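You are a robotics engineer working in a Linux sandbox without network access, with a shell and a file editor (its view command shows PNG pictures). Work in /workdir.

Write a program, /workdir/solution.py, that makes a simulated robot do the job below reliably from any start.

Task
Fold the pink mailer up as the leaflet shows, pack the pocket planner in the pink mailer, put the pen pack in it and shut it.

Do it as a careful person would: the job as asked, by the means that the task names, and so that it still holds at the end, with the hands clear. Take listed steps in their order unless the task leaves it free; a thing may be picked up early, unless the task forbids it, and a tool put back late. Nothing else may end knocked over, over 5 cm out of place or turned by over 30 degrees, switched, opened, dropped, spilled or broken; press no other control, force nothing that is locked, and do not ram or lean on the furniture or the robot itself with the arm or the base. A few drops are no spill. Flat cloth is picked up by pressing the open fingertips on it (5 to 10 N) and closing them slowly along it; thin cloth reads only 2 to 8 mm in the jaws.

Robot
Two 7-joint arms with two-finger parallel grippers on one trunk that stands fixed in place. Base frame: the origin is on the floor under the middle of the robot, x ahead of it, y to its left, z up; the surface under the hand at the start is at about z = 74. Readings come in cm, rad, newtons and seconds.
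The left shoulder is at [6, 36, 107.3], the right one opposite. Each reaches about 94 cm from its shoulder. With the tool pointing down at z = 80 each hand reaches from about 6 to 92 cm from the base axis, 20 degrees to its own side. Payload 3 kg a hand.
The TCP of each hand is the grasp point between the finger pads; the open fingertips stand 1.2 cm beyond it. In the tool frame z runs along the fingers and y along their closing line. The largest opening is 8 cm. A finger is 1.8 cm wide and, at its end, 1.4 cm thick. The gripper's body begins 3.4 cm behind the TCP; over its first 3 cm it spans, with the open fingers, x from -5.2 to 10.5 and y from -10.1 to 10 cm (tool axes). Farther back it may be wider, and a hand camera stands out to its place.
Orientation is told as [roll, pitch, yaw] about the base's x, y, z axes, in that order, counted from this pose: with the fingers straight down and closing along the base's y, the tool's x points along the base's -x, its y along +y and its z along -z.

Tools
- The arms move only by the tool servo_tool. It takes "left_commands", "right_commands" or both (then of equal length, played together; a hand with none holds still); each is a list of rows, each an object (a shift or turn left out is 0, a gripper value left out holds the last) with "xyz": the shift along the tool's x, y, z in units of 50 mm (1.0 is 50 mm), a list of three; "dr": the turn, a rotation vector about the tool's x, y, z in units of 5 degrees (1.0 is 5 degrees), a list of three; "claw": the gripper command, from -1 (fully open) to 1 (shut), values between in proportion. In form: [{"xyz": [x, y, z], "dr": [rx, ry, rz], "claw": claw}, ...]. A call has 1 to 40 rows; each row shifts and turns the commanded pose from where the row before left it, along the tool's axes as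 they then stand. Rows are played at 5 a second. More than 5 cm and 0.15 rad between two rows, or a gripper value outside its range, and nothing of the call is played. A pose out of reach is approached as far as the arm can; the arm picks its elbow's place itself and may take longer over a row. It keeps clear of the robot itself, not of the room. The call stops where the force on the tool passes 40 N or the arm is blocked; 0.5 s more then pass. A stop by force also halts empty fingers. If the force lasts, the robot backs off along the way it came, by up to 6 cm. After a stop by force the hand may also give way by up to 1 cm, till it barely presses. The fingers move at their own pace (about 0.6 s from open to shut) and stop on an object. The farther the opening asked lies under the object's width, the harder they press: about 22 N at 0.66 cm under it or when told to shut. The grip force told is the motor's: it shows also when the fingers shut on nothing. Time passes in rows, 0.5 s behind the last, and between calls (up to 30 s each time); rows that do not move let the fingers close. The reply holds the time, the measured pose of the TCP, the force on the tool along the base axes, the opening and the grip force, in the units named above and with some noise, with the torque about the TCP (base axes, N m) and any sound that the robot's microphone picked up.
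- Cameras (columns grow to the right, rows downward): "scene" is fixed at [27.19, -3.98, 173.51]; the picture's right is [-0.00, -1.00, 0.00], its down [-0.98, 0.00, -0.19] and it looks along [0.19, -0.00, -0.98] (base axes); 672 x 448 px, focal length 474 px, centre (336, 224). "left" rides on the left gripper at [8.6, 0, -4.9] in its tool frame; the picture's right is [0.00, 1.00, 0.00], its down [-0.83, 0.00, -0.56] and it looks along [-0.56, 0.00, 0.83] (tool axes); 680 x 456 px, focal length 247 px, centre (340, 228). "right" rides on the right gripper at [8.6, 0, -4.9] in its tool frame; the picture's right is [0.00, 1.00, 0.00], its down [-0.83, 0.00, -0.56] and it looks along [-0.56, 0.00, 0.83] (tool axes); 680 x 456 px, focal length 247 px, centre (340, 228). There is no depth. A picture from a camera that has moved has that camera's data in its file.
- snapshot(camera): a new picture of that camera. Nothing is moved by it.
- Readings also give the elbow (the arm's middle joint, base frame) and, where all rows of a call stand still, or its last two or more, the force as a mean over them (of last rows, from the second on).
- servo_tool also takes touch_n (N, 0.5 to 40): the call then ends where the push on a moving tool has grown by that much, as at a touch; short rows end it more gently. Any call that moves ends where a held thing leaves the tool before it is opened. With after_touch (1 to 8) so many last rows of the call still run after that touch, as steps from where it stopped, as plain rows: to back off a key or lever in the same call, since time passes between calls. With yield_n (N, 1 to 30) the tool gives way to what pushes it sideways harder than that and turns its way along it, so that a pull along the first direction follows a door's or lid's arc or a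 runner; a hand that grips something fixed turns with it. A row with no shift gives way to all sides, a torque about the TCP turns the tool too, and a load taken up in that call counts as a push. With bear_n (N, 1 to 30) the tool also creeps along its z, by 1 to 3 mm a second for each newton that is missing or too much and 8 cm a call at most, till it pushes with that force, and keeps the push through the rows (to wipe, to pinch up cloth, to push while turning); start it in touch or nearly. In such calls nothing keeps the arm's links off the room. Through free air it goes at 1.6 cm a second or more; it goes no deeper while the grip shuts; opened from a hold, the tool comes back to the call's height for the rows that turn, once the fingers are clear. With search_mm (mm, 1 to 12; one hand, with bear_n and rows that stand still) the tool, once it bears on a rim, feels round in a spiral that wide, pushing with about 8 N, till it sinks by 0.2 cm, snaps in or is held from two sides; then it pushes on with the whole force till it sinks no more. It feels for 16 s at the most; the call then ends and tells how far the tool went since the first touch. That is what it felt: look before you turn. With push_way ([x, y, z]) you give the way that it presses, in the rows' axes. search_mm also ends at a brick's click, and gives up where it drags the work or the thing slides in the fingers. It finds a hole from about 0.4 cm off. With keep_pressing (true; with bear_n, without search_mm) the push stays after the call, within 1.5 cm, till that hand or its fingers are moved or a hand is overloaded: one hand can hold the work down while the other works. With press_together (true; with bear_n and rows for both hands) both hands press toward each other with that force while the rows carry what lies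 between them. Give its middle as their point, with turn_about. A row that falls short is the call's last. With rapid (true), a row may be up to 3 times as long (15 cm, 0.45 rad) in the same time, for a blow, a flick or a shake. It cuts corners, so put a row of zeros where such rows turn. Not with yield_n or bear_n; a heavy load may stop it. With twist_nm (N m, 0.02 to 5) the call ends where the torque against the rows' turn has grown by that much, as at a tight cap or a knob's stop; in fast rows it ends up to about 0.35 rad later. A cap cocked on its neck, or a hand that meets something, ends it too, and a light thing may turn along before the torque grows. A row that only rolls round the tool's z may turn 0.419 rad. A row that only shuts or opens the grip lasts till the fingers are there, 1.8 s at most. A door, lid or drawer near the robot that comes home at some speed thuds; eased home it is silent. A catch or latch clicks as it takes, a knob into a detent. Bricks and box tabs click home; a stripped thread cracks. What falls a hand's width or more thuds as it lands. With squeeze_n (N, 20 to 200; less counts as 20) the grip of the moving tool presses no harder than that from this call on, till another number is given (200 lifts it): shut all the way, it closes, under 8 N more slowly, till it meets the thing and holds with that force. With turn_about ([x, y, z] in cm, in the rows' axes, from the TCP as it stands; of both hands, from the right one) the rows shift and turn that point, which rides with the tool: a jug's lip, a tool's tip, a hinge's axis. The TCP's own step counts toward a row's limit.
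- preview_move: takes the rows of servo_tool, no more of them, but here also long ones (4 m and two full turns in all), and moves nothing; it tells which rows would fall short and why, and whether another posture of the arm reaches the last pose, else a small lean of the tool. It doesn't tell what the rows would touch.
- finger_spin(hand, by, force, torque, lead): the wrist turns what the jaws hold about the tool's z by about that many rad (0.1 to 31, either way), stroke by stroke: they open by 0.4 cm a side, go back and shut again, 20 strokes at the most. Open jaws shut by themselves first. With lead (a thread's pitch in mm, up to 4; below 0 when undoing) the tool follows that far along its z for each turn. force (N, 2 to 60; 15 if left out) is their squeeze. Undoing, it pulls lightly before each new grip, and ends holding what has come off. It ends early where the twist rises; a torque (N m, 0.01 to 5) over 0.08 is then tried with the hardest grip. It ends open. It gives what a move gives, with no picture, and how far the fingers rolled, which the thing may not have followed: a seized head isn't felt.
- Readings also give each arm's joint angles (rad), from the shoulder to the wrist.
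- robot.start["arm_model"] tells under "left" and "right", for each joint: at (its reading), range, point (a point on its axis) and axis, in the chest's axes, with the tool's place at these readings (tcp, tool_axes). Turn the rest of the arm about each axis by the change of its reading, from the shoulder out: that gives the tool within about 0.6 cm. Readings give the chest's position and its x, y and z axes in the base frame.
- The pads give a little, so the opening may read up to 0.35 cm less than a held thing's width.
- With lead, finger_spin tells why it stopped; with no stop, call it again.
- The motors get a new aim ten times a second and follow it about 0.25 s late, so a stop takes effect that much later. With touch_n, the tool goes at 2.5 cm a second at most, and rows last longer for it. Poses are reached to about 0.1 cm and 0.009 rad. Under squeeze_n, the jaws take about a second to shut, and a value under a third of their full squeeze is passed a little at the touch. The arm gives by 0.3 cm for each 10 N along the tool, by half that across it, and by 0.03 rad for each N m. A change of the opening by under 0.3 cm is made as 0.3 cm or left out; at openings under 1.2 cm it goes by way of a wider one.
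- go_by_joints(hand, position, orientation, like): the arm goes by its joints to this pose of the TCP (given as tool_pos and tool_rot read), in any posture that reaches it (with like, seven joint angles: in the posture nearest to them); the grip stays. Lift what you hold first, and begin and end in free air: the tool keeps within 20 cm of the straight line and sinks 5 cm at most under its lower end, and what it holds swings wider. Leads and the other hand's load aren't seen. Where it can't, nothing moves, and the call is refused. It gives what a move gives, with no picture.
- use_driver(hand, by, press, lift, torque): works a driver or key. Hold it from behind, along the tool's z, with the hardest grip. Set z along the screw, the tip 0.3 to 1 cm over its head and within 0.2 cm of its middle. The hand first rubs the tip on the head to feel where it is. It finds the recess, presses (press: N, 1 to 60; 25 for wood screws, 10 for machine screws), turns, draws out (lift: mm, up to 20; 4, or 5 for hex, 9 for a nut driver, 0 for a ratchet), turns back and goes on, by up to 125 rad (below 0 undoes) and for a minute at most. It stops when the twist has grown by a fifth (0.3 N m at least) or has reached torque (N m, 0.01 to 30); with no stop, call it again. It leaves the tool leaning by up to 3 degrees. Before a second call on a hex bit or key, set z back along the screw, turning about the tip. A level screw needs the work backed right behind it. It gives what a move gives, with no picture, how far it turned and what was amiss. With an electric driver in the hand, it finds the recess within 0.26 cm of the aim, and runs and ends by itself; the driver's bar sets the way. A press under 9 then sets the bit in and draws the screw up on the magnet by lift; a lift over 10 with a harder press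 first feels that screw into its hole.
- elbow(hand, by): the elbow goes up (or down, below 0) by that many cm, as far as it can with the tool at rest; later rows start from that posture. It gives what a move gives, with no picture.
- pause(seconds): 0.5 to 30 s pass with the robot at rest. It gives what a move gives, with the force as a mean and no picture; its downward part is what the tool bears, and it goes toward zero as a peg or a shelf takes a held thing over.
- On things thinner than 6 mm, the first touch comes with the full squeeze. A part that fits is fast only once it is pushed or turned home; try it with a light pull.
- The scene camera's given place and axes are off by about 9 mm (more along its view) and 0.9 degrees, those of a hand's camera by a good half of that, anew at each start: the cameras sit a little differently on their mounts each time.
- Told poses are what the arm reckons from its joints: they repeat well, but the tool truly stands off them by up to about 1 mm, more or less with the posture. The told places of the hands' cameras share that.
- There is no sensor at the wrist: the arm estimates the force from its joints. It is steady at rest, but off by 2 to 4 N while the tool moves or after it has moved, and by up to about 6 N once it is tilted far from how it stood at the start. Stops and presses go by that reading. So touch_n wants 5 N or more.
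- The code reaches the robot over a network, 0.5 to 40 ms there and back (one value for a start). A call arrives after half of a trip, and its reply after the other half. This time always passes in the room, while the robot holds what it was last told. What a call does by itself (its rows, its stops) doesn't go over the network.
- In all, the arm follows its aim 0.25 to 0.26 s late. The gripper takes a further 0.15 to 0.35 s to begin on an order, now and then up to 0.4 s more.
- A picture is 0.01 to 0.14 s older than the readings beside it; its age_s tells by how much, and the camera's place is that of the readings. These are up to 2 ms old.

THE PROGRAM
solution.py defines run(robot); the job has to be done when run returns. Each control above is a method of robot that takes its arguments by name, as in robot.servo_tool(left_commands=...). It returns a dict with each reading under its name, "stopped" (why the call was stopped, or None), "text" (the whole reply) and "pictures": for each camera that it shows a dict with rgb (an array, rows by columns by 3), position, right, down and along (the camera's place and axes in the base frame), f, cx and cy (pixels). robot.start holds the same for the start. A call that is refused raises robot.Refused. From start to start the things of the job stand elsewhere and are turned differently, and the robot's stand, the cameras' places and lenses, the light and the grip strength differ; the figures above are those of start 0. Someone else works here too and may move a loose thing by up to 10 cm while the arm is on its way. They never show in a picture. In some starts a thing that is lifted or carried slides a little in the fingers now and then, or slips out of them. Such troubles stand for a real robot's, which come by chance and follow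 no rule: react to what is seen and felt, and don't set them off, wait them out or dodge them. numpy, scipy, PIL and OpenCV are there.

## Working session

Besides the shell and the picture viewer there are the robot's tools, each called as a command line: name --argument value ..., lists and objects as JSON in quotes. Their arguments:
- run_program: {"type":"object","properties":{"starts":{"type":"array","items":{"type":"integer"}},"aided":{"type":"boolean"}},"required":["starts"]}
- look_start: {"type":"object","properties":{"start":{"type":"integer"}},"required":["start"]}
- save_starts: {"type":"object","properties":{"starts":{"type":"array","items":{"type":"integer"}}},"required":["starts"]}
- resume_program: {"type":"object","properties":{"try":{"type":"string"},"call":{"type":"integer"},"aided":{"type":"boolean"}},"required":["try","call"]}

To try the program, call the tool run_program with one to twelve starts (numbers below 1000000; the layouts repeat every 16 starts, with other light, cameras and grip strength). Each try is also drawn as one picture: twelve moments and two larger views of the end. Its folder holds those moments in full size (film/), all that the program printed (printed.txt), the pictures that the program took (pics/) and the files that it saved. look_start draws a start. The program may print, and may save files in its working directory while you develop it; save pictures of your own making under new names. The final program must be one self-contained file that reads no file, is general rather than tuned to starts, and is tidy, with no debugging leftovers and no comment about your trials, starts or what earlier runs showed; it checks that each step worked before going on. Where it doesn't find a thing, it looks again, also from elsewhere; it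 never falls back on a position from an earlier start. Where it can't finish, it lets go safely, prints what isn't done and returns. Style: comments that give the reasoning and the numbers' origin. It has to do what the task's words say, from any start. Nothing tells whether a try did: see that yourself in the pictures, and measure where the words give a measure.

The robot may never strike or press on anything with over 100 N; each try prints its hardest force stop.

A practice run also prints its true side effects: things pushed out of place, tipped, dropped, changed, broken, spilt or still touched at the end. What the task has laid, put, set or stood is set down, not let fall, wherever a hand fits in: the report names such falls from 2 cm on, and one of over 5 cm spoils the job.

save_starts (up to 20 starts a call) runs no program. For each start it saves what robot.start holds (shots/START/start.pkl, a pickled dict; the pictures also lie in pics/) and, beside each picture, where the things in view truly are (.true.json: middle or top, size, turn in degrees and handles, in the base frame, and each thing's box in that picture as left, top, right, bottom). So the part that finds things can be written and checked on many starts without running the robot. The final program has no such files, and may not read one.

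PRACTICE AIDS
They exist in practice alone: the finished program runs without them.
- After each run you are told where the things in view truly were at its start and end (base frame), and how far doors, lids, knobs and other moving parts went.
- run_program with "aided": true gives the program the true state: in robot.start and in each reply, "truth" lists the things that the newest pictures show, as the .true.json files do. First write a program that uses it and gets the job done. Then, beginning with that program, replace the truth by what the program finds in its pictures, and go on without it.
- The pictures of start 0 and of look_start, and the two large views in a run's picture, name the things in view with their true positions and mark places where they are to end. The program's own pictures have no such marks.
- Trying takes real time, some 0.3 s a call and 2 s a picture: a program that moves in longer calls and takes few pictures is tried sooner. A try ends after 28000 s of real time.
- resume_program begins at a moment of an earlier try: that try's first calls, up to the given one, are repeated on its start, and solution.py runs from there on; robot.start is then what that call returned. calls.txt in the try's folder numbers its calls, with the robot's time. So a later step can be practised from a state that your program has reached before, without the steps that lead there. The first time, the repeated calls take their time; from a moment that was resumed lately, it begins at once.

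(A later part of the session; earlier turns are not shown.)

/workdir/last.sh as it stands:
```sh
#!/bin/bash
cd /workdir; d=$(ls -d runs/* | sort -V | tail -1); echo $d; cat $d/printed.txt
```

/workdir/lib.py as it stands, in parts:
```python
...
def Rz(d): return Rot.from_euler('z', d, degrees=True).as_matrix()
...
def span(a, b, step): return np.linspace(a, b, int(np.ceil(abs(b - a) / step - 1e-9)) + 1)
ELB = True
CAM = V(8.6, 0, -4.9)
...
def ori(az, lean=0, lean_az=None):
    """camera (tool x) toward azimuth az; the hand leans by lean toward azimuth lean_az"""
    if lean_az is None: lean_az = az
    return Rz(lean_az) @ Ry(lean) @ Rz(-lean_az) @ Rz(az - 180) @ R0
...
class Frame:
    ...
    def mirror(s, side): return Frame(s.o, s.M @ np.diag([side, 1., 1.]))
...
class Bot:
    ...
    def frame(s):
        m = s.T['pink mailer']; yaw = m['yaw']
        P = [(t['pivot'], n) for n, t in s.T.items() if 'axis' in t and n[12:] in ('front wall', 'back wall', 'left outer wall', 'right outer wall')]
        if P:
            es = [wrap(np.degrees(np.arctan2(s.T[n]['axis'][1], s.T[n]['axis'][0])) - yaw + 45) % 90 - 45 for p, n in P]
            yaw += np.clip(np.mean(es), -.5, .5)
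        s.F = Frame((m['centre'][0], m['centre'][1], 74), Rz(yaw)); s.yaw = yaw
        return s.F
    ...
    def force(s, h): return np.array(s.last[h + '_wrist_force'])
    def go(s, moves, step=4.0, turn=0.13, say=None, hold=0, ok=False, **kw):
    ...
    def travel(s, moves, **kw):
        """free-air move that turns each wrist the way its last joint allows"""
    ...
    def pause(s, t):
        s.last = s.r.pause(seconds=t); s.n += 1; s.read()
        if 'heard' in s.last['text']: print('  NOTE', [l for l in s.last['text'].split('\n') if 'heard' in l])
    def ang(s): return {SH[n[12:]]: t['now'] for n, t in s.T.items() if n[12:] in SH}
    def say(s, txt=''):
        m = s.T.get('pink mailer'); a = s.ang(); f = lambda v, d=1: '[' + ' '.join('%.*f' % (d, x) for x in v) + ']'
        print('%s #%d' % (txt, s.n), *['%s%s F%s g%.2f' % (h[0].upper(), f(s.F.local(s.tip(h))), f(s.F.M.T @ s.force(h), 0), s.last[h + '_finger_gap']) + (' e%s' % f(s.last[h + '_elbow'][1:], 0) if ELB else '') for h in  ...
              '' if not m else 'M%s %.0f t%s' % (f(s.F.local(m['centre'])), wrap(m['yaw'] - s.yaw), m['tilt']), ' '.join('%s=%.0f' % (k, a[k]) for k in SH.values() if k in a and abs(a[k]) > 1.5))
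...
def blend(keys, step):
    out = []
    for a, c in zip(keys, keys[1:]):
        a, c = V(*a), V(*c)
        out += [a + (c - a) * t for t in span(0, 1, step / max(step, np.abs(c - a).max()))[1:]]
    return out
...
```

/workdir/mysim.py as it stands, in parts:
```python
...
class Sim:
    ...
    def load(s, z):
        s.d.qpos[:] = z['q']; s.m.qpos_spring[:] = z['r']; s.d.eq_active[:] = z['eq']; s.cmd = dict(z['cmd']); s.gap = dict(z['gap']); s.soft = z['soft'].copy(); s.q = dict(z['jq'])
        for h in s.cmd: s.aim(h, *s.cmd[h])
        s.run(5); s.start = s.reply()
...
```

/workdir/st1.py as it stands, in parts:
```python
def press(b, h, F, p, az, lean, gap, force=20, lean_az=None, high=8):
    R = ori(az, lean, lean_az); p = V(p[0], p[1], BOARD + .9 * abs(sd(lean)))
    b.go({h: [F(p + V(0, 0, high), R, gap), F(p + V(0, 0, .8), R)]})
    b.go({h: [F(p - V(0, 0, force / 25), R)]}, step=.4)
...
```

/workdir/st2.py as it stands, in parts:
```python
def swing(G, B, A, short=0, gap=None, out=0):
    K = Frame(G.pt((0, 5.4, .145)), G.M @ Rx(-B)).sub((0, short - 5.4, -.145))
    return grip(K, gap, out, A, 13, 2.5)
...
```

```bash
cd /workdir; ./last.sh | head -48 | cut -c1-190; d=$(ls -d runs/052*); grep -A12 "^level" $d/printed.txt | cut -c1-190; diff <(sed -n '/^def side_wall/,/^def nudge/p' $d/solution.py) <(sed -n '/^def side_wall/,/^def nudge/p' st3.py); sed -n '/^def main/,$p' $d/solution.py; cat $d/printed.txt | cut -c1-190
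```

```text
runs/054_start1
carried #1 L[5.0 -5.4 2.9] F[-0 1 7] g0.27 e[44 127] R[-36.4 11.5 14.2] F[-0 -0 -1] g6.01 e[-35 139] M[0.1 0.1 0.1] 0 t0 F=89 B=71
  elbow right [19.3, -14.31, 127.8] -> [32.5, -37.0, 126.4] 3.6s None 0.06
handed #7 L[17.7 -4.8 14.6] F[-0 -1 -1] g2.48 e[47 135] R[-5.0 -5.4 3.4] F[-0 -0 -1] g0.27 e[-30 117] M[-0.1 0.1 0.2] 0 t0 F=89 B=71
  elbow left [10.41, 57.31, 131.71] -> [8.2, 62.8, 125.8] 1.3s None 0.10
fork #10 L[12.1 6.4 3.1] F[0 0 -1] g3.97 e[60 123] R[-5.0 -5.4 3.5] F[0 1 -0] g0.27 e[-30 117] M[-0.1 0.1 0.2] 0 t1 F=89 B=72
be1 #11 L[7.0 2.7 3.2] F[2 -0 0] g3.99 e[54 123] R[-5.0 -5.4 3.4] F[-2 -0 0] g0.29 e[-30 117] M[-0.2 0.2 0.2] 1 t0 F=89 B=83 rb=100
be1 back #12 L[13.8 2.5 9.4] F[-0 -0 -2] g3.97 e[60 125] R[-5.0 -5.4 3.4] F[-1 -1 0] g0.27 e[-30 117] M[-0.1 0.1 0.2] 0 t0 F=89 B=78 rb=48
be2 #14 L[10.2 3.7 2.6] F[-0 -2 0] g7.96 e[56 120] R[-5.0 -5.4 3.5] F[-0 1 -0] g0.27 e[-30 117] M[-0.1 0.2 0.2] 0 t1 F=89 B=72 rb=155
be back #16 L[15.9 3.3 9.6] F[-2 -1 -1] g7.98 e[58 124] R[-5.0 -5.4 3.4] F[-0 -0 -1] g0.27 e[-30 117] M[-0.1 0.1 0.2] 0 t0 F=89 B=66 rb=84
fe #18 L[10.2 -3.0 2.6] F[0 0 -1] g7.98 e[55 121] R[-5.0 -5.4 3.5] F[1 -0 0] g0.27 e[-30 117] M[-0.1 0.1 0.2] 0 t1 F=89 B=68 rf=161 rb=84
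fe back #20 L[15.8 -2.5 9.6] F[0 1 -2] g7.98 e[57 126] R[-5.0 -5.4 3.4] F[-1 0 0] g0.27 e[-30 117] M[-0.1 0.1 0.2] 0 t0 F=89 B=68 rf=93 rb=84
  elbow left [19.69, 56.91, 128.3] -> [19.7, 58.69, 126.29] 0.9s None 0.07
handed #26 L[5.0 -5.4 3.4] F[-0 1 0] g0.27 e[55 120] R[-17.4 -5.0 14.8] F[0 -0 -2] g2.48 e[-40 126] M[-0.1 0.1 0.2] 0 t0 F=89 B=69 rf=93 rb=84
  elbow right [28.88, -46.61, 127.99] -> [29.89, -49.51, 125.03] 1.3s stopped (right hand): the arm was blocked (forearm on something outside); the commanded pose is now the measured one 0.4
  NOTE 29 the right forearm leant on something, up to 9 N
fork #29 L[5.0 -5.4 3.5] F[-0 -1 -0] g0.27 e[55 120] R[-11.8 6.9 3.2] F[-1 0 -1] g3.99 e[-41 120] M[-0.1 0.1 0.2] 0 t1 F=88 B=70 rf=93 rb=84
be1 #30 L[5.1 -5.3 3.5] F[3 -1 0] g0.29 e[55 120] R[-6.7 3.2 3.0] F[-3 -0 -1] g4.01 e[-33 116] M[0.1 0.4 0.3] -2 t1 F=88 B=82 rf=93 lb=118 rb=84
be1 back #31 L[5.0 -5.3 3.5] F[1 -0 0] g0.27 e[55 120] R[-13.4 2.9 9.3] F[-0 1 -1] g3.99 e[-42 121] M[-0.1 0.2 0.3] 0 t1 F=88 B=76 rf=93 lb=59 rb=84
be2 #33 L[5.0 -5.3 3.5] F[1 -1 -1] g0.27 e[55 120] R[-9.8 4.2 2.4] F[-1 1 0] g7.98 e[-33 114] M[0.0 0.2 0.2] 0 t1 F=88 B=70 rf=93 lb=163 rb=84
be back #35 L[5.0 -5.3 3.5] F[1 -0 -1] g0.27 e[55 120] R[-15.5 3.5 9.5] F[-0 1 -1] g7.98 e[-38 119] M[-0.1 0.2 0.2] 0 t1 F=88 B=68 rf=93 lb=94 rb=84
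fe #37 L[5.0 -5.3 3.5] F[1 -1 -1] g0.27 e[55 120] R[-9.7 -2.4 2.4] F[0 2 -0] g7.98 e[-33 116] M[-0.1 0.2 0.2] 0 t1 F=88 B=70 lf=158 rf=93 lb=94 rb=84
fe back #39 L[5.0 -5.3 3.5] F[-1 -1 0] g0.27 e[55 120] R[-15.4 -2.2 9.5] F[1 1 -0] g7.98 e[-38 121] M[-0.1 0.2 0.2] 0 t1 F=88 B=70 lf=92 rf=93 lb=94 rb=84
  elbow right [34.29, -39.49, 123.29] -> [36.09, -43.2, 117.9] 1.2s None 0.06
handed #45 L[17.4 -5.0 14.9] F[-1 0 -2] g2.48 e[61 125] R[-5.0 -5.4 3.4] F[0 -0 -0] g0.27 e[-36 110] M[-0.1 0.1 0.2] 0 t1 F=88 B=70 lf=92 rf=93 lb=94
nudged #47 L[6.0 3.1 19.1] F[4 5 0] g0.00 e[56 130] R[-5.2 -5.6 3.3] F[-3 -4 -0] g0.34 e[-36 110] M[0.2 -0.3 0.3] -4 t1 F=87 B=90 L=12 T=9 lf=92 rf=93 lb=94 lW=-17
eased #48 L[6.0 12.0 19.1] F[-0 -1 -3] g0.00 e[57 131] R[-5.0 -5.4 3.4] F[-0 -0 1] g0.27 e[-36 110] M[-0.1 0.1 0.3] 0 t1 F=88 B=79 lf=92 rf=93 lb=94 lW=-4
  elbow left [6.71, 68.01, 113.88] -> [8.29, 65.21, 121.81] 1.2s None 0.10
rolled #52 L[24.1 0.3 11.2] F[-2 1 -0] g0.00 e[66 120] R[-5.9 -5.4 5.2] F[0 -1 -1] g0.27 e[-40 108] M[-0.4 0.0 2.6] 0 t13 F=83 B=77 lf=91 rf=93 lb=94 lO=10 lW=-4
under #53 L[20.6 0.2 4.0] F[2 1 -1] g0.00 e[65 118] R[-6.0 -5.4 5.2] F[-1 -0 -0] g0.27 e[-40 108] M[-0.4 -0.1 2.6] 0 t13 F=83 B=77 lf=91 rf=93 lb=94 rb=84 lO=11
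raised #54 L[10.3 -0.1 10.5] F[1 0 -1] g0.00 e[54 129] R[-5.0 -5.4 3.4] F[1 -1 -1] g0.27 e[-36 110] M[-0.1 0.1 0.3] 0 t1 F=88 B=76 lf=91 rf=93 lb=94 rb=88 rO=84 rT=6 rI=6
level #55 L[8.8 -0.1 6.7] F[-1 -2 3] g7.03 e[50 129] R[-5.0 -5.4 3.4] F[0 1 -1] g0.27 e[-36 110] M[-0.1 0.1 0.2] 0 t1 F=88 B=76 lf=91 rf=93 lb=94 rb=96 rO=89 rT=70 rI=19
30 #56 L[7.5 -0.0 4.5] F[-1 -1 1] g6.17 e[49 127] R[-5.0 -5.4 3.4] F[-1 0 -1] g0.27 e[-36 110] M[-0.2 0.1 0.2] 1 t1 F=88 B=77 lf=91 rf=93 lb=94 rb=98 rO=90 rT=61 rI=60
60 #57 L[7.9 -0.1 3.3] F[-3 -1 3] g3.65 e[49 127] R[-5.0 -5.3 3.3] F[3 1 -1] g0.27 e[-36 110] M[0.0 0.1 0.2] 0 t1 F=89 B=77 lf=91 rf=93 lb=94 rb=89 rO=88 rT=59 rI=90
near #58 L[8.2 -0.0 3.1] F[-5 -0 0] g1.62 e[49 127] R[-4.9 -5.4 3.4] F[4 0 -0] g0.27 e[-36 110] M[0.1 0.1 0.3] 0 t1 F=88 B=77 lf=91 rf=90 lb=94 rb=89 rO=90 rT=54 rI=113
pinch #60 L[8.3 -0.1 2.6] F[-1 -1 9] g1.18 e[49 127] R[-5.0 -5.3 3.2] F[2 0 -3] g0.27 e[-36 110] M[0.0 0.1 0.2] 0 t0 F=89 B=79 lf=91 rf=90 lb=94 rb=90 rO=90 rT=54 rI=121
cycle #61 L[8.3 -0.1 2.0] F[0 3 34] g1.18 e[49 126] R[-5.0 -5.3 3.3] F[4 -0 -3] g0.27 e[-36 110] M[0.0 0.1 0.2] 0 t0 F=89 B=80 lf=91 rf=90 lb=94 rb=90 rO=90 rT=55 rI=121
  NOTE 62 STOP stopped in row 12 (left hand): the held thing left the tool; the commanded pose is now the measured 
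cycle #62 L[8.3 -0.1 1.9] F[-2 0 2] g0.88 e[49 126] R[-5.0 -5.4 3.3] F[1 1 -2] g0.27 e[-36 110] M[-0.1 0.1 0.2] 0 t0 F=89 B=81 lf=91 rf=90 lb=94 rb=90 rO=90 rT=62 rI=118
cycle #63 L[8.4 -0.1 1.9] F[3 6 36] g0.88 e[49 126] R[-5.0 -5.3 3.3] F[2 -0 -4] g0.27 e[-36 110] M[-0.1 0.1 0.2] 0 t0 F=89 B=81 lf=91 rf=90 lb=94 rb=90 rO=90 rT=62 rI=118
cycle #64 L[8.4 -0.1 1.9] F[2 6 34] g0.88 e[49 126] R[-5.0 -5.3 3.3] F[3 -1 -4] g0.27 e[-36 110] M[-0.1 0.1 0.2] 0 t0 F=89 B=81 lf=91 rf=90 lb=94 rb=90 rO=90 rT=62 rI=117
cycle #65 L[8.4 -0.0 1.9] F[3 6 36] g0.88 e[49 126] R[-5.0 -5.3 3.3] F[2 1 -4] g0.27 e[-36 110] M[-0.1 0.2 0.2] 0 t0 F=89 B=81 lf=91 rf=90 lb=94 rb=90 rO=90 rT=63 rI=117
cycle #66 L[8.4 -0.0 1.9] F[2 7 35] g0.88 e[49 126] R[-5.0 -5.3 3.3] F[3 0 -4] g0.27 e[-36 110] M[-0.1 0.2 0.2] 0 t0 F=89 B=82 lf=91 rf=90 lb=94 rb=90 rO=90 rT=64 rI=116
cycle #67 L[8.4 -0.0 1.9] F[3 7 35] g0.90 e[49 126] R[-5.0 -5.3 3.3] F[2 1 -4] g0.27 e[-36 110] M[-0.1 0.2 0.2] 0 t0 F=89 B=82 lf=91 rf=90 lb=94 rb=90 rO=90 rT=64 rI=116
cycle #68 L[8.4 -0.1 1.9] F[2 6 37] g0.90 e[49 126] R[-5.0 -5.3 3.3] F[2 1 -3] g0.27 e[-36 110] M[-0.1 0.2 0.2] 0 t0 F=89 B=82 lf=91 rf=90 lb=94 rb=90 rO=90 rT=65 rI=115
up #70 L[16.0 -0.1 14.0] F[-0 0 -2] g3.00 e[52 133] R[-5.0 -5.4 3.3] F[0 -1 -0] g0.27 e[-36 110] M[0.0 0.1 0.3] 0 t1 F=89 B=79 lf=91 rf=90 lb=94 rb=87 rO=52 rT=35 rI=70
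  elbow left [19.71, 50.88, 133.01] -> [19.81, 57.89, 127.21] 1.3s None 0.08
  NOTE 73 STOP stopped in row 4 (left hand): the force on the tool passed its limit at 40 N (the readings are from 
3,4c3,5
<     def finger(K, p, lean, gap, edge): return K(p, ori(-90, lean, 0), gap, V(0, gap / 2 + 1.4 * edge, 0))
<     K = rolled(8); e = G.local(K.pt((21.07, 0, 0)))
---
>     def finger(K, p, lean, gap, edge): return K(p, ori(-90 + .5 * max(lean - 10, 0), lean, 0), gap, V(0, gap / 2 + 1.4 * edge, 0))
>     roll = np.degrees(7 / (21.07 + far)); K = rolled(roll); e = G.local(K.pt((21.07, 0, 0)))
>     b.travel({h: [finger(G, e + V(2.5, 0, 9), 35, 0, 1)]}); b.wing_out(h)
7c8
<     Q = blend([(8, 5, 0), (4, 25, 8), (0, 50, 20), (0, 75, 35)], 5)
---
>     Q = blend([(roll, 5, 0), (roll / 2, 25, 8), (0, 50, 20), (0, 75, 35)], 5)
16,18c17,26
<     b.go({h: [G((8.48, 0, 3.1), ori(-90), 0)]}, hold=3, say='pinch')
<     b.go({h: [G((8.48, 0, 3.1), ori(-90), 3)]}, hold=3, say='open')
<     b.go({h: [G((8.48, 0, 10), ori(-90), 3)]}, say='up')
---
>     def at(z, g=None): return G((8.48, 0, z), ori(-90), g)
>     b.go({h: [at(2.8, 1.0)]}, hold=2, ok=True)
>     b.go({h: [at(2.3, 1.0)]}, hold=2, say='pinch', ok=True)
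>     heard = 0
>     for i in range(8):
>         b.go({h: [at(2.0), at(.65)] * 2}, step=.5, say='cycle', ok=True)
>         heard += b.last['text'].count('click')
>         if heard and G.local(b.tip(h))[2] < 1.68: break
>     b.go({h: [at(2.3, 3)]}, hold=2)
>     b.go({h: [at(9), G((16, 0, 14), ori(-90))]}, say='up')
def main(b):
    F = b.F = Frame((55, 15, 74), Rz(90)); b.yaw = 90; G = F; h = 'left'
    b.say()
    def at(z, g, x=8.48): return G((x, 0, z), ori(-90), g)
    b.go({h: [at(2.3, 1.6)]}, hold=3, say='', ok=True)
    b.go({h: [at(2.2, 1.0)]}, hold=3, say='', ok=True)
    b.go({h: [at(.7, None)]}, step=.4, say='press', ok=True)
    for i in range(3): b.pause(3); b.say('wait')
    for i in range(2):
        b.go({h: [at(2.0, None), at(.6, None)] * 2}, step=.5, say='cycle', ok=True)
    b.go({h: [at(2.1, 3)]}, hold=3, say='open', ok=True)
    b.go({h: [at(10, 3)]}, say='up', ok=True)
    b.snap(h)
 #0 L[8.4 0.0 3.1] F[-1 0 -1] g0.86 R[-4.9 -5.3 3.4] F[0 0 3] g0.27 M[-0.0 0.1 0.2] 0 t0 F=90 B=79 rf=90 rb=90 rO=90 rT=58 rI=121
 #1 L[8.4 -0.0 2.5] F[-3 -1 2] g1.62 R[-4.9 -5.3 3.4] F[1 0 3] g0.27 M[-0.0 0.1 0.1] 0 t0 F=90 B=80 rf=90 rb=90 rO=90 rT=53 rI=121
 #2 L[8.4 -0.0 2.3] F[-2 0 -1] g0.92 R[-4.9 -5.3 3.4] F[2 1 3] g0.27 M[-0.0 0.1 0.2] 0 t0 F=90 B=80 rf=90 rb=90 rO=90 rT=58 rI=121
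press #3 L[8.4 -0.0 1.9] F[0 9 31] g1.01 R[-4.9 -5.3 3.4] F[3 -1 1] g0.27 M[-0.0 0.1 0.1] 0 t0 F=90 B=80 rf=90 rb=90 rO=90 rT=60 rI=118
wait #4 L[8.4 -0.1 1.9] F[-1 7 29] g1.03 R[-4.9 -5.3 3.4] F[2 -0 2] g0.27 M[-0.0 0.1 0.1] -1 t0 F=90 B=82 rf=90 rb=90 rO=90 rT=69 rI=110
wait #5 L[8.4 -0.1 1.9] F[-0 7 29] g1.03 R[-4.9 -5.3 3.4] F[2 -1 1] g0.27 M[-0.0 0.1 0.1] -1 t0 F=90 B=82 rf=90 rb=90 rO=90 rT=69 rI=109
wait #6 L[8.4 -0.1 1.9] F[-0 6 29] g1.03 R[-4.9 -5.3 3.4] F[2 -1 1] g0.27 M[-0.0 0.1 0.1] -1 t0 F=90 B=82 rf=90 rb=90 rO=90 rT=69 rI=109
  NOTE 7 heard: click, click
cycle #7 L[8.4 -0.0 1.7] F[-0 6 29] g1.01 R[-4.9 -5.3 3.4] F[3 -1 1] g0.27 M[-0.0 0.1 0.1] -1 t0 F=90 B=83 rf=90 rb=90 rO=90 rT=80 rI=100
cycle #8 L[8.4 -0.0 1.6] F[-0 7 26] g0.99 R[-4.9 -5.3 3.4] F[3 -1 0] g0.27 M[0.0 0.0 0.1] -1 t0 F=90 B=88 rf=90 rb=90 rO=90 rT=90 rI=90
open #9 L[8.5 -0.0 2.1] F[-1 1 -1] g2.98 R[-5.0 -5.4 3.4] F[1 2 3] g0.27 M[-0.1 -0.0 0.1] 0 t0 F=90 B=88 rf=90 rb=90 rO=90 rT=89 rI=91
up #10 L[8.5 -0.0 10.0] F[0 -1 1] g2.98 R[-5.1 -5.4 3.4] F[1 -0 2] g0.27 M[-0.1 -0.0 0.2] 0 t0 F=90 B=88 rf=90 rb=90 rO=90 rT=89 rI=91
```

```bash
cd /workdir; for n in 047 048 049 050 051; do d=$(ls -d runs/$n*); echo == $d; sed -n '/^def main/,$p' $d/solution.py | tail -n +3 | cut -c1-170; tail -12 $d/printed.txt | sed -E 's/R\[[^M]*M/M/' | cut -c1-150; done
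```

```text
== runs/047_start1
    b.say()
    for x, z, g in ((8.48, 2.8, 0), (8.48, 2.5, 0), (8.48, 2.2, 0), (8.48, 2.2, 3), (8.48, 10, 3)):
        b.go({h: [G((x, 0, z), ori(-90), g)]}, hold=3, say='')
    b.snap(h)
 #0 L[8.4 0.0 3.1] F[-1 0 -1] g0.86 M[-0.0 0.1 0.2] 0 t0 F=90 B=79 rf=90 rb=90 rO=90 rT=58 rI=121
 #1 L[8.4 -0.0 3.1] F[-3 -0 3] g0.86 M[-0.0 0.1 0.1] 0 t0 F=90 B=80 rf=90 rb=90 rO=90 rT=58 rI=121
 #2 L[8.4 -0.0 3.1] F[-1 3 12] g0.86 M[-0.0 0.1 0.1] 0 t0 F=90 B=80 rf=90 rb=90 rO=90 rT=59 rI=121
 #3 L[8.4 -0.0 3.1] F[0 6 21] g0.86 M[-0.0 0.1 0.1] 0 t0 F=90 B=80 rf=90 rb=90 rO=90 rT=59 rI=120
 #4 L[8.3 -0.1 3.1] F[-1 -0 -0] g3.00 M[-0.1 0.1 0.1] 0 t0 F=90 B=80 rf=90 rb=89 rO=89 rT=54 rI=107
 #5 L[8.5 0.0 10.0] F[1 -0 0] g2.96 M[-0.1 0.1 0.1] 0 t0 F=90 B=78 rf=90 rb=87 rO=52 rT=36 rI=71
== runs/048_start1
    b.travel({'left': [F((0, -14, 15), ori(-90, 40), 0)], 'right': [F((0, 10, 15), ori(90))]})
    press(b, 'right', F, (0, 4), 90, 22, 6, 20)
    b.go({'left': wall_way(E, 55, 130)}, say='over')
    for a in (140, 146, 152, 158, 164):
        b.go({'left': wall_way(E, a, a)}, say=str(a))
        if np.linalg.norm(b.force('left')) > 22: break
    b.pause(4)
    b.go({'left': wall_way(E, a, 65) + [E((0, -7, 9), ori(-90, 20))]}, say='front')
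    b.pause(10); b.say()
    release(b, 'right')
over #4 L[0.0 -3.2 3.4] F[2 -3 -1] g0.00 M[-0.1 -0.1 0.2] -0 t0 F=131
140 #5 L[0.0 -2.7 3.0] F[4 -6 2] g0.00 M[-0.1 -0.1 0.1] -0 t0 F=138 lf=-5 rf=-5
146 #6 L[0.0 -2.5 2.8] F[6 -8 9] g0.00 M[-0.1 -0.1 0.1] -0 t0 F=141 lf=-12 rf=-12
152 #7 L[0.0 -2.4 2.6] F[5 -10 16] g0.00 M[-0.1 -0.1 0.1] -0 t0 F=144 lf=-20 rf=-20
158 #8 L[-0.0 -2.3 2.5] F[7 -12 23] g0.00 M[-0.1 -0.1 0.1] -0 t0 F=149 lf=-32 rf=-32
front #10 L[-0.0 -12.4 9.0] F[0 -0 -1] g0.00 M[-0.1 -0.1 0.2] -0 t0 F=92 lf=-38 rf=-38
 #11 L[-0.0 -12.4 9.0] F[0 -1 -1] g0.00 M[-0.1 -0.1 0.2] -0 t0 F=92 lf=-38 rf=-38
== runs/049_start1
    b.say()
    b.go({h: [G((8.48, 0, 7.5), ori(-90), 0)]}, hold=3, say='')
    for z in (6.4, 6.2, 6, 5.7, 5.4):
        b.go({h: [G((8.3, 0, z), ori(-90), 0)]}, hold=3, say=''); print([l for l in b.last['text'].split('\n') if 'sound' in l or 'click' in l], b.last.get('sound'))
    b.go({h: [G((8.3, 0, 10), ori(-90), 0)]}, step=1, say='up')
    b.pause(10); b.say()
    b.travel({h: [G((3, 0, 14), ori(-90, 0), 8)]}); b.snap(h)
    b.snap('right')
['heard: click, click'] None
 #4 L[8.3 -0.1 6.4] F[-0 2 7] g0.00 M[0.0 0.0 0.2] 0 t0 F=90 B=25 rf=90 rO=90 rT=81 rI=98
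[] None
 #5 L[8.2 -0.1 6.3] F[-1 3 14] g0.00 M[0.0 0.0 0.2] 0 t0 F=90 B=25 rf=90 rO=90 rT=86 rI=94
[] None
 #6 L[8.2 -0.1 6.2] F[-1 5 20] g0.00 M[0.0 0.0 0.2] 0 t0 F=90 B=25 rf=90 rO=90 rT=90 rI=91
[] None
up #7 L[8.3 -0.0 10.1] F[0 -1 -1] g0.00 M[0.0 0.0 0.2] 0 t0 F=90 B=25 rf=90 rO=90 rT=89 rI=91
 #8 L[8.3 -0.0 10.0] F[-0 -1 -1] g0.00 M[0.0 0.0 0.2] 0 t0 F=90 B=25 rf=90 rO=90 rT=89 rI=91
  NOTE 9 left hand out of reach, approached as far as the arm can: row 1 (row 1: the arm would meet the other arm; short by 1.7 cm and 0.0 rad)
FAIL #9 L[7.9 -0.0 10.4] F[0 -1 -2] g7.98 M[0.0 0.0 0.2] 0 t0 F=90 B=25 rf=90 rO=90 rT=89 rI=91
[[-0.834, 0.545, 1.052, 2.321, -0.789, 0.691, -2.337], [-1.888, -1.009, 2.407, 1.62, 1.426, 0.866, -1.778]]
== runs/050_start1
    b.say()
    for x, z, g in ((8.4, 2.2, 1.8), (8.4, 1.9, 1.8), (8.4, 1.6, 1.8), (8.4, 1.3, 1.8), (8.4, 1., 1.8), (8.45, 1., 1.3), (8.48, 1., 0), (8.48, 1., 1.3), (8.48, .7, 1.3), 
        b.go({h: [G((x, 0, z), ori(-90), g)]}, hold=3, say='', ok=True)
    b.snap(h)
 #1 L[8.2 -0.0 2.5] F[-7 -1 7] g1.93 M[0.1 0.1 0.1] 0 t0 F=90 B=78 rf=91 rb=89 rO=89 rT=60 rI=106
 #2 L[8.2 -0.0 2.1] F[-6 -1 5] g1.91 M[0.1 0.1 0.1] 0 t0 F=90 B=79 rf=89 rb=89 rO=89 rT=59 rI=110
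 #3 L[8.2 -0.0 2.0] F[-5 -1 10] g1.93 M[0.1 0.1 0.1] 0 t0 F=90 B=79 rf=89 rb=89 rO=89 rT=58 rI=110
 #4 L[8.2 -0.0 2.0] F[-4 3 17] g1.89 M[0.1 0.1 0.1] 0 t0 F=90 B=80 rf=89 rb=89 rO=89 rT=60 rI=109
 #5 L[8.2 -0.0 1.9] F[-3 5 25] g1.87 M[0.1 0.1 0.1] 0 t0 F=90 B=80 rf=89 rb=89 rO=89 rT=64 rI=106
 #6 L[8.3 -0.0 1.9] F[-3 5 23] g1.51 M[0.1 0.1 0.1] 0 t0 F=90 B=80 rf=90 rb=90 rO=90 rT=65 rI=108
 #7 L[8.5 -0.1 1.9] F[1 1 23] g0.90 M[0.1 0.1 0.1] -1 t0 F=90 B=81 rf=90 rb=90 rO=90 rT=66 rI=114
 #8 L[8.5 0.0 1.9] F[-1 -1 1] g1.32 M[-0.0 0.1 0.1] 0 t0 F=90 B=81 rf=90 rb=90 rO=90 rT=64 rI=113
 #9 L[8.4 -0.0 1.8] F[-1 6 32] g1.30 M[-0.0 0.1 0.1] 0 t0 F=90 B=82 rf=90 rb=90 rO=90 rT=70 rI=107
 #10 L[8.6 0.0 1.9] F[-1 -2 -1] g1.32 M[-0.0 0.1 0.2] 0 t0 F=90 B=82 rf=90 rb=90 rO=90 rT=67 rI=112
 #11 L[8.6 0.0 2.2] F[0 -2 0] g3.04 M[-0.0 0.1 0.1] 0 t0 F=90 B=82 rf=89 rb=89 rO=89 rT=62 rI=105
 #12 L[8.5 -0.0 10.0] F[1 0 -0] g3.02 M[-0.1 0.1 0.2] 0 t0 F=89 B=78 rf=89 rb=87 rO=51 rT=38 rI=66
== runs/051_start1
    b.say()
    def at(z, g, x=8.48): return G((x, 0, z), ori(-90), g)
    b.go({h: [at(2.1, 1.25)]}, hold=3, say='', ok=True)
    b.go({h: [at(.8, None)]}, step=.4, say='press', ok=True)
    for i in range(2): b.pause(4); b.say('wait')
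    for i in range(3):
        b.go({h: [at(2.1, None), at(.8, None)] * 2}, step=.5, say='cycle', ok=True)
    b.go({h: [at(.8, 0)]}, hold=3, say='pinch', ok=True)
    b.pause(4); b.say('wait')
    b.go({h: [at(2.1, 3)]}, hold=3, say='open', ok=True)
    b.go({h: [at(10, 3)]}, say='up', ok=True)
    b.snap(h)
 #0 L[8.4 0.0 3.1] F[-1 0 -1] g0.86 M[-0.0 0.1 0.2] 0 t0 F=90 B=79 rf=90 rb=90 rO=90 rT=58 rI=121
 #1 L[8.4 -0.0 2.3] F[-4 -0 3] g1.32 M[-0.0 0.1 0.1] 0 t0 F=90 B=80 rf=90 rb=90 rO=90 rT=54 rI=122
press #2 L[8.4 -0.1 2.0] F[1 6 28] g1.30 M[-0.0 0.1 0.1] 0 t0 F=90 B=80 rf=90 rb=90 rO=90 rT=58 rI=118
wait #3 L[8.3 -0.1 1.8] F[-2 2 25] g1.28 M[-0.0 0.1 0.1] 0 t0 F=90 B=82 rf=90 rb=90 rO=90 rT=70 rI=107
wait #4 L[8.3 -0.1 1.8] F[-1 2 25] g1.28 M[-0.0 0.1 0.1] 0 t0 F=90 B=82 rf=90 rb=89 rO=90 rT=70 rI=106
cycle #5 L[8.4 -0.1 1.9] F[-1 7 26] g1.28 M[-0.0 0.1 0.1] -1 t0 F=90 B=82 rf=90 rb=90 rO=90 rT=70 rI=108
cycle #6 L[8.4 -0.1 1.8] F[-0 6 26] g1.26 M[0.0 0.0 0.1] -1 t0 F=90 B=82 rf=90 rb=90 rO=90 rT=75 rI=104
cycle #7 L[8.4 -0.0 1.8] F[1 5 26] g1.26 M[-0.1 -0.0 0.1] -1 t0 F=90 B=82 rf=90 rb=90 rO=90 rT=70 rI=109
pinch #8 L[8.4 -0.0 1.8] F[-2 8 26] g0.90 M[-0.1 -0.0 0.1] -1 t0 F=90 B=82 rf=90 rb=90 rO=90 rT=71 rI=109
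wait #9 L[8.4 -0.1 1.8] F[-2 7 26] g0.90 M[-0.1 -0.0 0.1] -1 t0 F=90 B=82 rf=90 rb=90 rO=90 rT=72 rI=108
open #10 L[8.5 -0.1 2.1] F[-1 0 -1] g3.02 M[0.0 0.0 0.1] -1 t0 F=90 B=82 rf=89 rb=89 rO=89 rT=62 rI=105
up #11 L[8.5 -0.0 10.1] F[-1 -1 -1] g3.00 M[-0.1 0.1 0.2] 0 t0 F=90 B=78 rf=89 rb=87 rO=52 rT=40 rI=69
```

```bash
cd /workdir; d=$(ls -d runs/049*); head -8 $d/printed.txt | sed -E 's/R\[[^M]*M/M/' | cut -c1-150; for n in 044 045 046; do d=$(ls -d runs/$n*); echo == $d; tail -8 $d/printed.txt | sed -E 's/R\[[^M]*M/M/' | cut -c1-150; done; cat shots/1/pics/*scene.true.json | python3 -c "
import json,sys
t=json.load(sys.stdin); t=t if isinstance(t,list) else t.get('things',t)
for x in t:
    if 'inner' in x['name'] or x['name'] in('pink mailer',) or 'slot' in x['name'] or 'tab' in x['name'] or 'tuck' in x['name']: print(x)
"
```

```text
 #0 L[8.5 0.0 9.9] F[-0 -0 0] g3.00 M[0.0 0.0 0.2] 0 t0 F=90 B=25 rf=90 rO=90 rT=77 rI=102
 #1 L[8.5 -0.0 7.6] F[1 -1 -1] g0.00 M[0.0 0.0 0.2] 0 t0 F=90 B=25 rf=90 rO=90 rT=78 rI=102
 #2 L[8.3 -0.0 6.4] F[-0 -1 -1] g0.00 M[0.0 0.0 0.2] 0 t0 F=90 B=25 rf=90 rO=90 rT=79 rI=101
[] None
  NOTE 3 heard: click, click
 #3 L[8.3 -0.1 6.4] F[0 -0 3] g0.00 M[0.0 0.0 0.2] 0 t0 F=90 B=25 rf=90 rO=90 rT=81 rI=98
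['heard: click, click'] None
 #4 L[8.3 -0.1 6.4] F[-0 2 7] g0.00 M[0.0 0.0 0.2] 0 t0 F=90 B=25 rf=90 rO=90 rT=81 rI=98
== runs/044_start1
right_joint angles: [-1.89, -1.005, 2.417, 1.614, 1.408, 0.86, -1.763]
right_elbow: [20.61, -9.18, 119.0]
left joints allow a turn about the tool's z of: [1.571, -5.061]
chest position: [-0.03, -0.0, 107.28]
chest axes: [[1.0, 0.0, 0.0002], [0.0, 1.0, 0.0001], [-0.0002, -0.0001, 1.0]]
open #36 L[7.5 -0.0 3.6] F[-4 -0 2] g3.07 M[-0.1 0.1 0.1] -1 t0 F=89 B=72 rf=92 rb=89 rO=89 rT=38 rI=106
up #37 L[8.4 -0.0 10.1] F[0 -0 -0] g2.98 M[-0.3 -0.0 0.1] 0 t0 F=89 rf=92 rb=86 rO=50 rT=34 rI=62
end #38 L[8.4 -0.0 10.1] F[0 -0 -0] g2.98 M[-0.3 -0.0 0.1] 0 t0 F=89 rf=92 rb=86 rO=50 rT=34 rI=62
== runs/045_start1
  NOTE 1 left hand out of reach, approached as far as the arm can: row 9 (row 9: the arm would meet the other arm; short by 1.3 cm and 0.0 rad)
FAIL #1 L[7.8 9.5 24.1] F[1 -0 0] g0.00 M[-0.1 -0.0 0.2] 0 t0 F=89 B=71 rf=92
[[-1.721, 0.592, 2.058, 2.562, -0.63, 0.988, -2.342], [-1.918, -0.988, 2.447, 1.614, 1.382, 0.848, -1.768]]
== runs/046_start1
level #9 L[8.8 -0.0 6.8] F[0 1 2] g7.10 M[-0.2 0.1 0.1] 0 t0 F=90 B=78 rf=92 rb=97 rO=90 rT=70 rI=16
30 #10 L[7.6 -0.0 4.6] F[1 -1 3] g6.34 M[-0.2 0.1 0.1] 0 t0 F=90 B=78 rf=92 rb=98 rO=90 rT=67 rI=51
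60 #11 L[7.9 0.0 3.2] F[-1 -1 2] g3.59 M[-0.1 0.1 0.1] 0 t0 F=90 B=78 rf=92 rb=89 rO=88 rT=63 rI=86
near #12 L[8.3 -0.0 3.1] F[-3 -2 -1] g1.51 M[0.1 0.1 0.2] 0 t0 F=90 B=78 rf=90 rb=89 rO=90 rT=58 rI=111
pinch #13 L[8.4 0.1 3.1] F[-1 0 -1] g0.86 M[-0.0 0.1 0.2] 0 t0 F=90 B=79 rf=90 rb=90 rO=90 rT=58 rI=121
open #14 L[8.5 0.0 3.2] F[-2 0 0] g3.00 M[-0.0 0.1 0.1] 0 t0 F=90 B=80 rf=90 rb=89 rO=89 rT=51 rI=110
up #15 L[8.4 -0.0 10.1] F[1 -0 -1] g2.96 M[-0.1 0.1 0.1] 0 t0 F=90 B=78 rf=90 rb=87 rO=51 rT=37 rI=65
end #16 L[8.4 -0.0 10.1] F[1 -0 -1] g2.96 M[-0.1 0.1 0.1] 0 t0 F=90 B=78 rf=90 rb=87 rO=51 rT=37 rI=65
{'name': 'pink mailer', 'centre': [54.0, 7.7, 74.1], 'size': [17.6, 10.8, 0.3], 'yaw': 6.0, 'tilt': 0, 'foot_top_z': [74.0, 74.3], 'box': [264, 236, 372, 306]}
{'name': 'pink mailer tuck flap', 'centre': [51.3, 32.0, 74.1], 'handles': [[51.1, 33.8, 74.1]], 'moves': 'turns', 'axis': [0.99, 0.11, 0.0], 'pivot': [51.6, 29.4, 74.1], 'now': -0.0, 'shut_open': [90.0, 0.0], 'box': [195, 332, 283, 394]}
```

```bash
cd /workdir; sed -i 's/^ELB = True/ELB = False/' lib.py; cat > e26.py <<'E'
def main(b):
    F = b.frame(); A0 = 75
    G = F.mirror(-1)
    b.travel({'right': [F((3, 25, 15), ori(90))], 'left': [swing(G, 0, A0, 0, 4, 8)]})
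    b.go({'left': [swing(G, 0, A0, 0, 4)]})
    b.go({'left': [swing(G, 0, A0, 0, 0)]}, hold=3, say='pinch')
    press(b, 'right', F, (1, 20.7), 90, 25, 6, 22)
    K = [(0, A0, 0), (10, 75, .3), (25, 70, .35), (45, 45, .3), (65, 10, .25), (95, -20, .25)]
    b.go({'left': [swing(G, *q) for q in blend(K, 5)]}, say='95')
    b.go({'right': [F((1, 21.5, 3), ori(90, 25)), F((1, 45, 14), ori(90, 20))]}, say='free')
    b.go({'left': [swing(G, *q) for q in blend([(95, -20, .25), (115, -20, .3), (137, -20, .35)], 5)]}, say='137')
    for B, A, sh in ((142, -25, .8), (147, -30, 1.2), (152, -35, 1.6), (157, -40, 2.0), (162, -45, 2.4)):
        b.go({'left': [swing(G, B, A, sh)]}, say=str(B), ok=True)
        if np.linalg.norm(b.force('left')) > 18 or b.ang()['B'] > 152: break
    b.pause(8); b.say()
    b.go({'left': [swing(G, *q) for q in blend([(B, A, sh), (137, -20, .35), (100, 0, .1), (80, 15, 0), (40, 55, 0), (0, 90, 0)], 5)]}, say='back')
    b.pause(10); b.say()
E
cat lib.py st1.py st2.py st3.py e26.py > solution.py
```

```text
(no output)
```

resume_program --try "038_start1" --call 37 --aided true

```text
start 1: the program ran to its end; ended at 138 s after 12 calls; force stops 0; side effects: order box front is still touched; picture: runs/055_start1/film.png
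truly, at the start (base frame, cm): pink mailer middle [54.0, 7.7, 74.1], turned 6.0 degrees; pocket planner middle [54.4, -24.8, 75.2], turned -108.0 degrees; pink mailer inside top [54.0, 8.1, 74.3], turned 6.0 degrees; pen pack middle [63.6, -28.1, 75.2], turned -113.0 degrees; pink mailer back wall middle [53.1, 16.1, 74.1], turned to -0.0 degrees (shut 90.0, open 0.0); pink mailer lid middle [52.2, 24.2, 74.1], turned to -0.0 degrees (shut 90.0, open 0.0); pink mailer left back ear middle [42.3, 14.7, 74.1], turned to 0.0 degrees (shut 90.0, open 0.0); pink mailer right back ear middle [63.9, 17.1, 74.1], turned to 0.0 degrees (shut 90.0, open 0.0); pink mailer left lid wing middle [42.4, 23.2, 74.1], turned to 0.0 degrees (shut 90.0, open 0.0); pink mailer right lid wing middle [62.0, 25.3, 74.1], turned to 0.0 degrees (shut 90.0, open 0.0); pink mailer left outer wall middle [42.3, 6.4, 74.1], turned to -0.0 degrees (shut 90.0, open 0.0); pink mailer tuck flap middle [51.3, 32.0, 74.1], turned to -0.0 degrees (shut 90.0, open 0.0); pink mailer right outer wall middle [65.8, 9.1, 74.1], turned to -0.0 degrees (shut 90.0, open 0.0); pink mailer left wall top middle [39.0, 6.1, 74.1], turned to 0.0 degrees (shut 90.0, open 0.0); pink mailer front wall middle [54.9, -0.5, 74.1], turned to 0.0 degrees (shut 90.0, open 0.0); pink mailer right wall top middle [69.0, 9.4, 74.1], turned to 0.0 degrees (shut 90.0, open 0.0)
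truly, at the end (base frame, cm): pink mailer middle [53.7, 22.1, 74.2], turned 174.0 degrees; pocket planner middle [54.4, -24.8, 75.2], turned -108.0 degrees; pink mailer inside top [53.6, 21.7, 74.3], turned 174.0 degrees; pen pack middle [63.6, -28.1, 75.2], turned -113.0 degrees; pink mailer front wall middle [54.2, 27.5, 77.1], turned to 89.4 degrees (shut 90.0, open 0.0); pink mailer right front ear middle [43.4, 28.6, 77.0], turned to 0.1 degrees (shut 90.0, open 0.0); pink mailer right outer wall middle [41.9, 23.2, 74.2], turned to 0.4 degrees (shut 90.0, open 0.0); pink mailer right wall top middle [38.6, 23.6, 74.2], turned to 0.1 degrees (shut 90.0, open 0.0); pink mailer back wall middle [53.0, 15.7, 76.9], turned to 70.1 degrees (shut 90.0, open 0.0); pink mailer right back ear middle [42.2, 16.8, 76.8], turned to 0.1 degrees (shut 90.0, open 0.0); pink mailer right inner wall middle [35.4, 23.9, 74.2], turned to -0.0 degrees (shut 90.0, open 0.0); pink mailer left front ear middle [65.0, 26.4, 77.0], turned to 0.1 degrees (shut 90.0, open 0.0); pink mailer right lid wing middle [42.9, 13.9, 84.7], turned to 0.3 degrees (shut 90.0, open 0.0); pink mailer lid middle [52.8, 13.0, 84.6], turned to 0.2 degrees (shut 90.0, open 0.0); pink mailer left outer wall middle [65.4, 20.9, 74.2], turned to 0.2 degrees (shut 90.0, open 0.0); order tray middle [58.9, -26.4, 74.5], turned -110.0 degrees
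truly, parts that move: pink mailer back wall turns from 90 (shut) to 0 (open) degrees: -0 at the start, -0 to 139.6 on the way, 70.1 at the end; pink mailer lid turns from 90 (shut) to 0 (open) degrees: -0 at the start, -0.1 to 5.5 on the way, 0.2 at the end; pink mailer left back ear turns from 90 (shut) to 0 (open) degrees: 0 at the start, 0 to 0 on the way, 0 at the end; pink mailer right back ear turns from 90 (shut) to 0 (open) degrees: 0 at the start, -1.7 to 0.1 on the way, 0.1 at the end; pink mailer left lid wing turns from 90 (shut) to 0 (open) degrees: 0 at the start, 0 to 0.6 on the way, 0.6 at the end; pink mailer right lid wing turns from 90 (shut) to 0 (open) degrees: 0 at the start, 0 to 0.3 on the way, 0.3 at the end; pink mailer left outer wall turns from 90 (shut) to 0 (open) degrees: -0 at the start, -0 to 0.8 on the way, 0.2 at the end; pink mailer tuck flap turns from 90 (shut) to 0 (open) degrees: -0 at the start, -0 to 0.5 on the way, 0.5 at the end
pinch #3 L[4.9 -6.1 2.7] F[2 1 2] g0.27 R[3.0 25.0 15.0] F[1 -1 0] g6.01 M[0.1 0.0 0.1] -0 t0 F=75
95 #6 L[5.0 5.7 13.5] F[3 -2 10] g0.27 R[0.9 20.7 0.7] F[3 0 20] g6.01 M[0.1 5.8 5.5] -0 t95 F=-20 B=95
free #7 L[4.9 5.7 13.5] F[2 -1 11] g0.27 R[1.1 44.9 14.1] F[0 -1 -1] g6.01 M[0.0 5.9 5.5] -0 t95 F=-20 B=95
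137 #8 L[4.9 14.4 9.8] F[-2 0 8] g0.27 R[1.1 44.9 14.1] F[-0 -0 -1] g6.01 M[-0.1 8.9 3.9] -0 t139 F=-22 B=137 L=2 rO=-2
142 #9 L[4.9 15.1 9.3] F[-2 7 20] g0.27 R[1.1 44.9 14.1] F[-0 -0 -2] g6.01 M[-0.0 9.2 3.8] -0 t145 F=-27 B=140 L=5 rO=-4
 #10 L[4.9 15.1 9.3] F[-1 7 19] g0.27 R[1.1 45.0 14.1] F[-0 0 -2] g6.01 M[-0.0 9.2 3.9] -0 t145 F=-27 B=140 L=6 rb=-2 rO=-4
back #11 L[4.9 -5.3 2.9] F[-0 0 2] g0.27 R[1.1 44.9 14.1] F[-0 -0 -1] g6.01 M[0.0 0.0 0.1] -0 t0 F=89 B=70
 #12 L[4.9 -5.3 2.8] F[-0 0 5] g0.27 R[1.1 44.9 14.1] F[-0 -0 -1] g6.01 M[-0.1 -0.0 0.2] -0 t0 F=89 B=70
```

```bash
cd /workdir; ./last.sh | sed -E 's/R\[[^M]*M/M/' | cut -c1-150
```

```text
runs/055_start1
pinch #3 L[4.9 -6.1 2.7] F[2 1 2] g0.27 M[0.1 0.0 0.1] -0 t0 F=75
95 #6 L[5.0 5.7 13.5] F[3 -2 10] g0.27 M[0.1 5.8 5.5] -0 t95 F=-20 B=95
free #7 L[4.9 5.7 13.5] F[2 -1 11] g0.27 M[0.0 5.9 5.5] -0 t95 F=-20 B=95
137 #8 L[4.9 14.4 9.8] F[-2 0 8] g0.27 M[-0.1 8.9 3.9] -0 t139 F=-22 B=137 L=2 rO=-2
142 #9 L[4.9 15.1 9.3] F[-2 7 20] g0.27 M[-0.0 9.2 3.8] -0 t145 F=-27 B=140 L=5 rO=-4
 #10 L[4.9 15.1 9.3] F[-1 7 19] g0.27 M[-0.0 9.2 3.9] -0 t145 F=-27 B=140 L=6 rb=-2 rO=-4
back #11 L[4.9 -5.3 2.9] F[-0 0 2] g0.27 M[0.0 0.0 0.1] -0 t0 F=89 B=70
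 #12 L[4.9 -5.3 2.8] F[-0 0 5] g0.27 M[-0.1 -0.0 0.2] -0 t0 F=89 B=70
```

```bash
cd /workdir; cat > e27.py <<'E'
def main(b):
    G = b.F = Frame((55, 15, 74), Rz(97)); b.yaw = 97; h = 'left'
    def at(z, g=None, x=8.48, tw=0): return G((x, 0, z), ori(-90 + tw), g)
    b.say()
    b.go({h: [at(z, g, x) for x, z, g in blend([(7.9, 2.8, 3.6), (7.9, 2.2, 2.3)], .5)]}, say='near')
    b.go({h: [at(.65, None, 7.9)]}, step=.4, say='press')
    for i in range(3): b.pause(3); b.say('wait')
    for i in range(2):
        b.go({h: [at(.6, None, 7.5), at(.6, None, 8.2)] * 3 + [at(.6, None, 7.9)]}, step=.35, say='rock', ok=True)
    b.go({h: [at(2.2, None, 7.9)]}, step=.4, say='unload')
    b.go({h: [at(2.2, 1.5, 8.25)]}, hold=2, say='1.5', ok=True)
    b.go({h: [at(2.2, 0, 8.48)]}, hold=3, say='pinch', ok=True)
    b.go({h: [at(2.2, 2.5)]}, hold=3, say='open', ok=True)
    b.go({h: [at(.7)]}, step=.4, say='press', ok=True)
    b.go({h: [at(2.2)]}, say='unload', ok=True)
E
cat lib.py st1.py st2.py st3.py e27.py > solution.py
```

```text
(no output)
```

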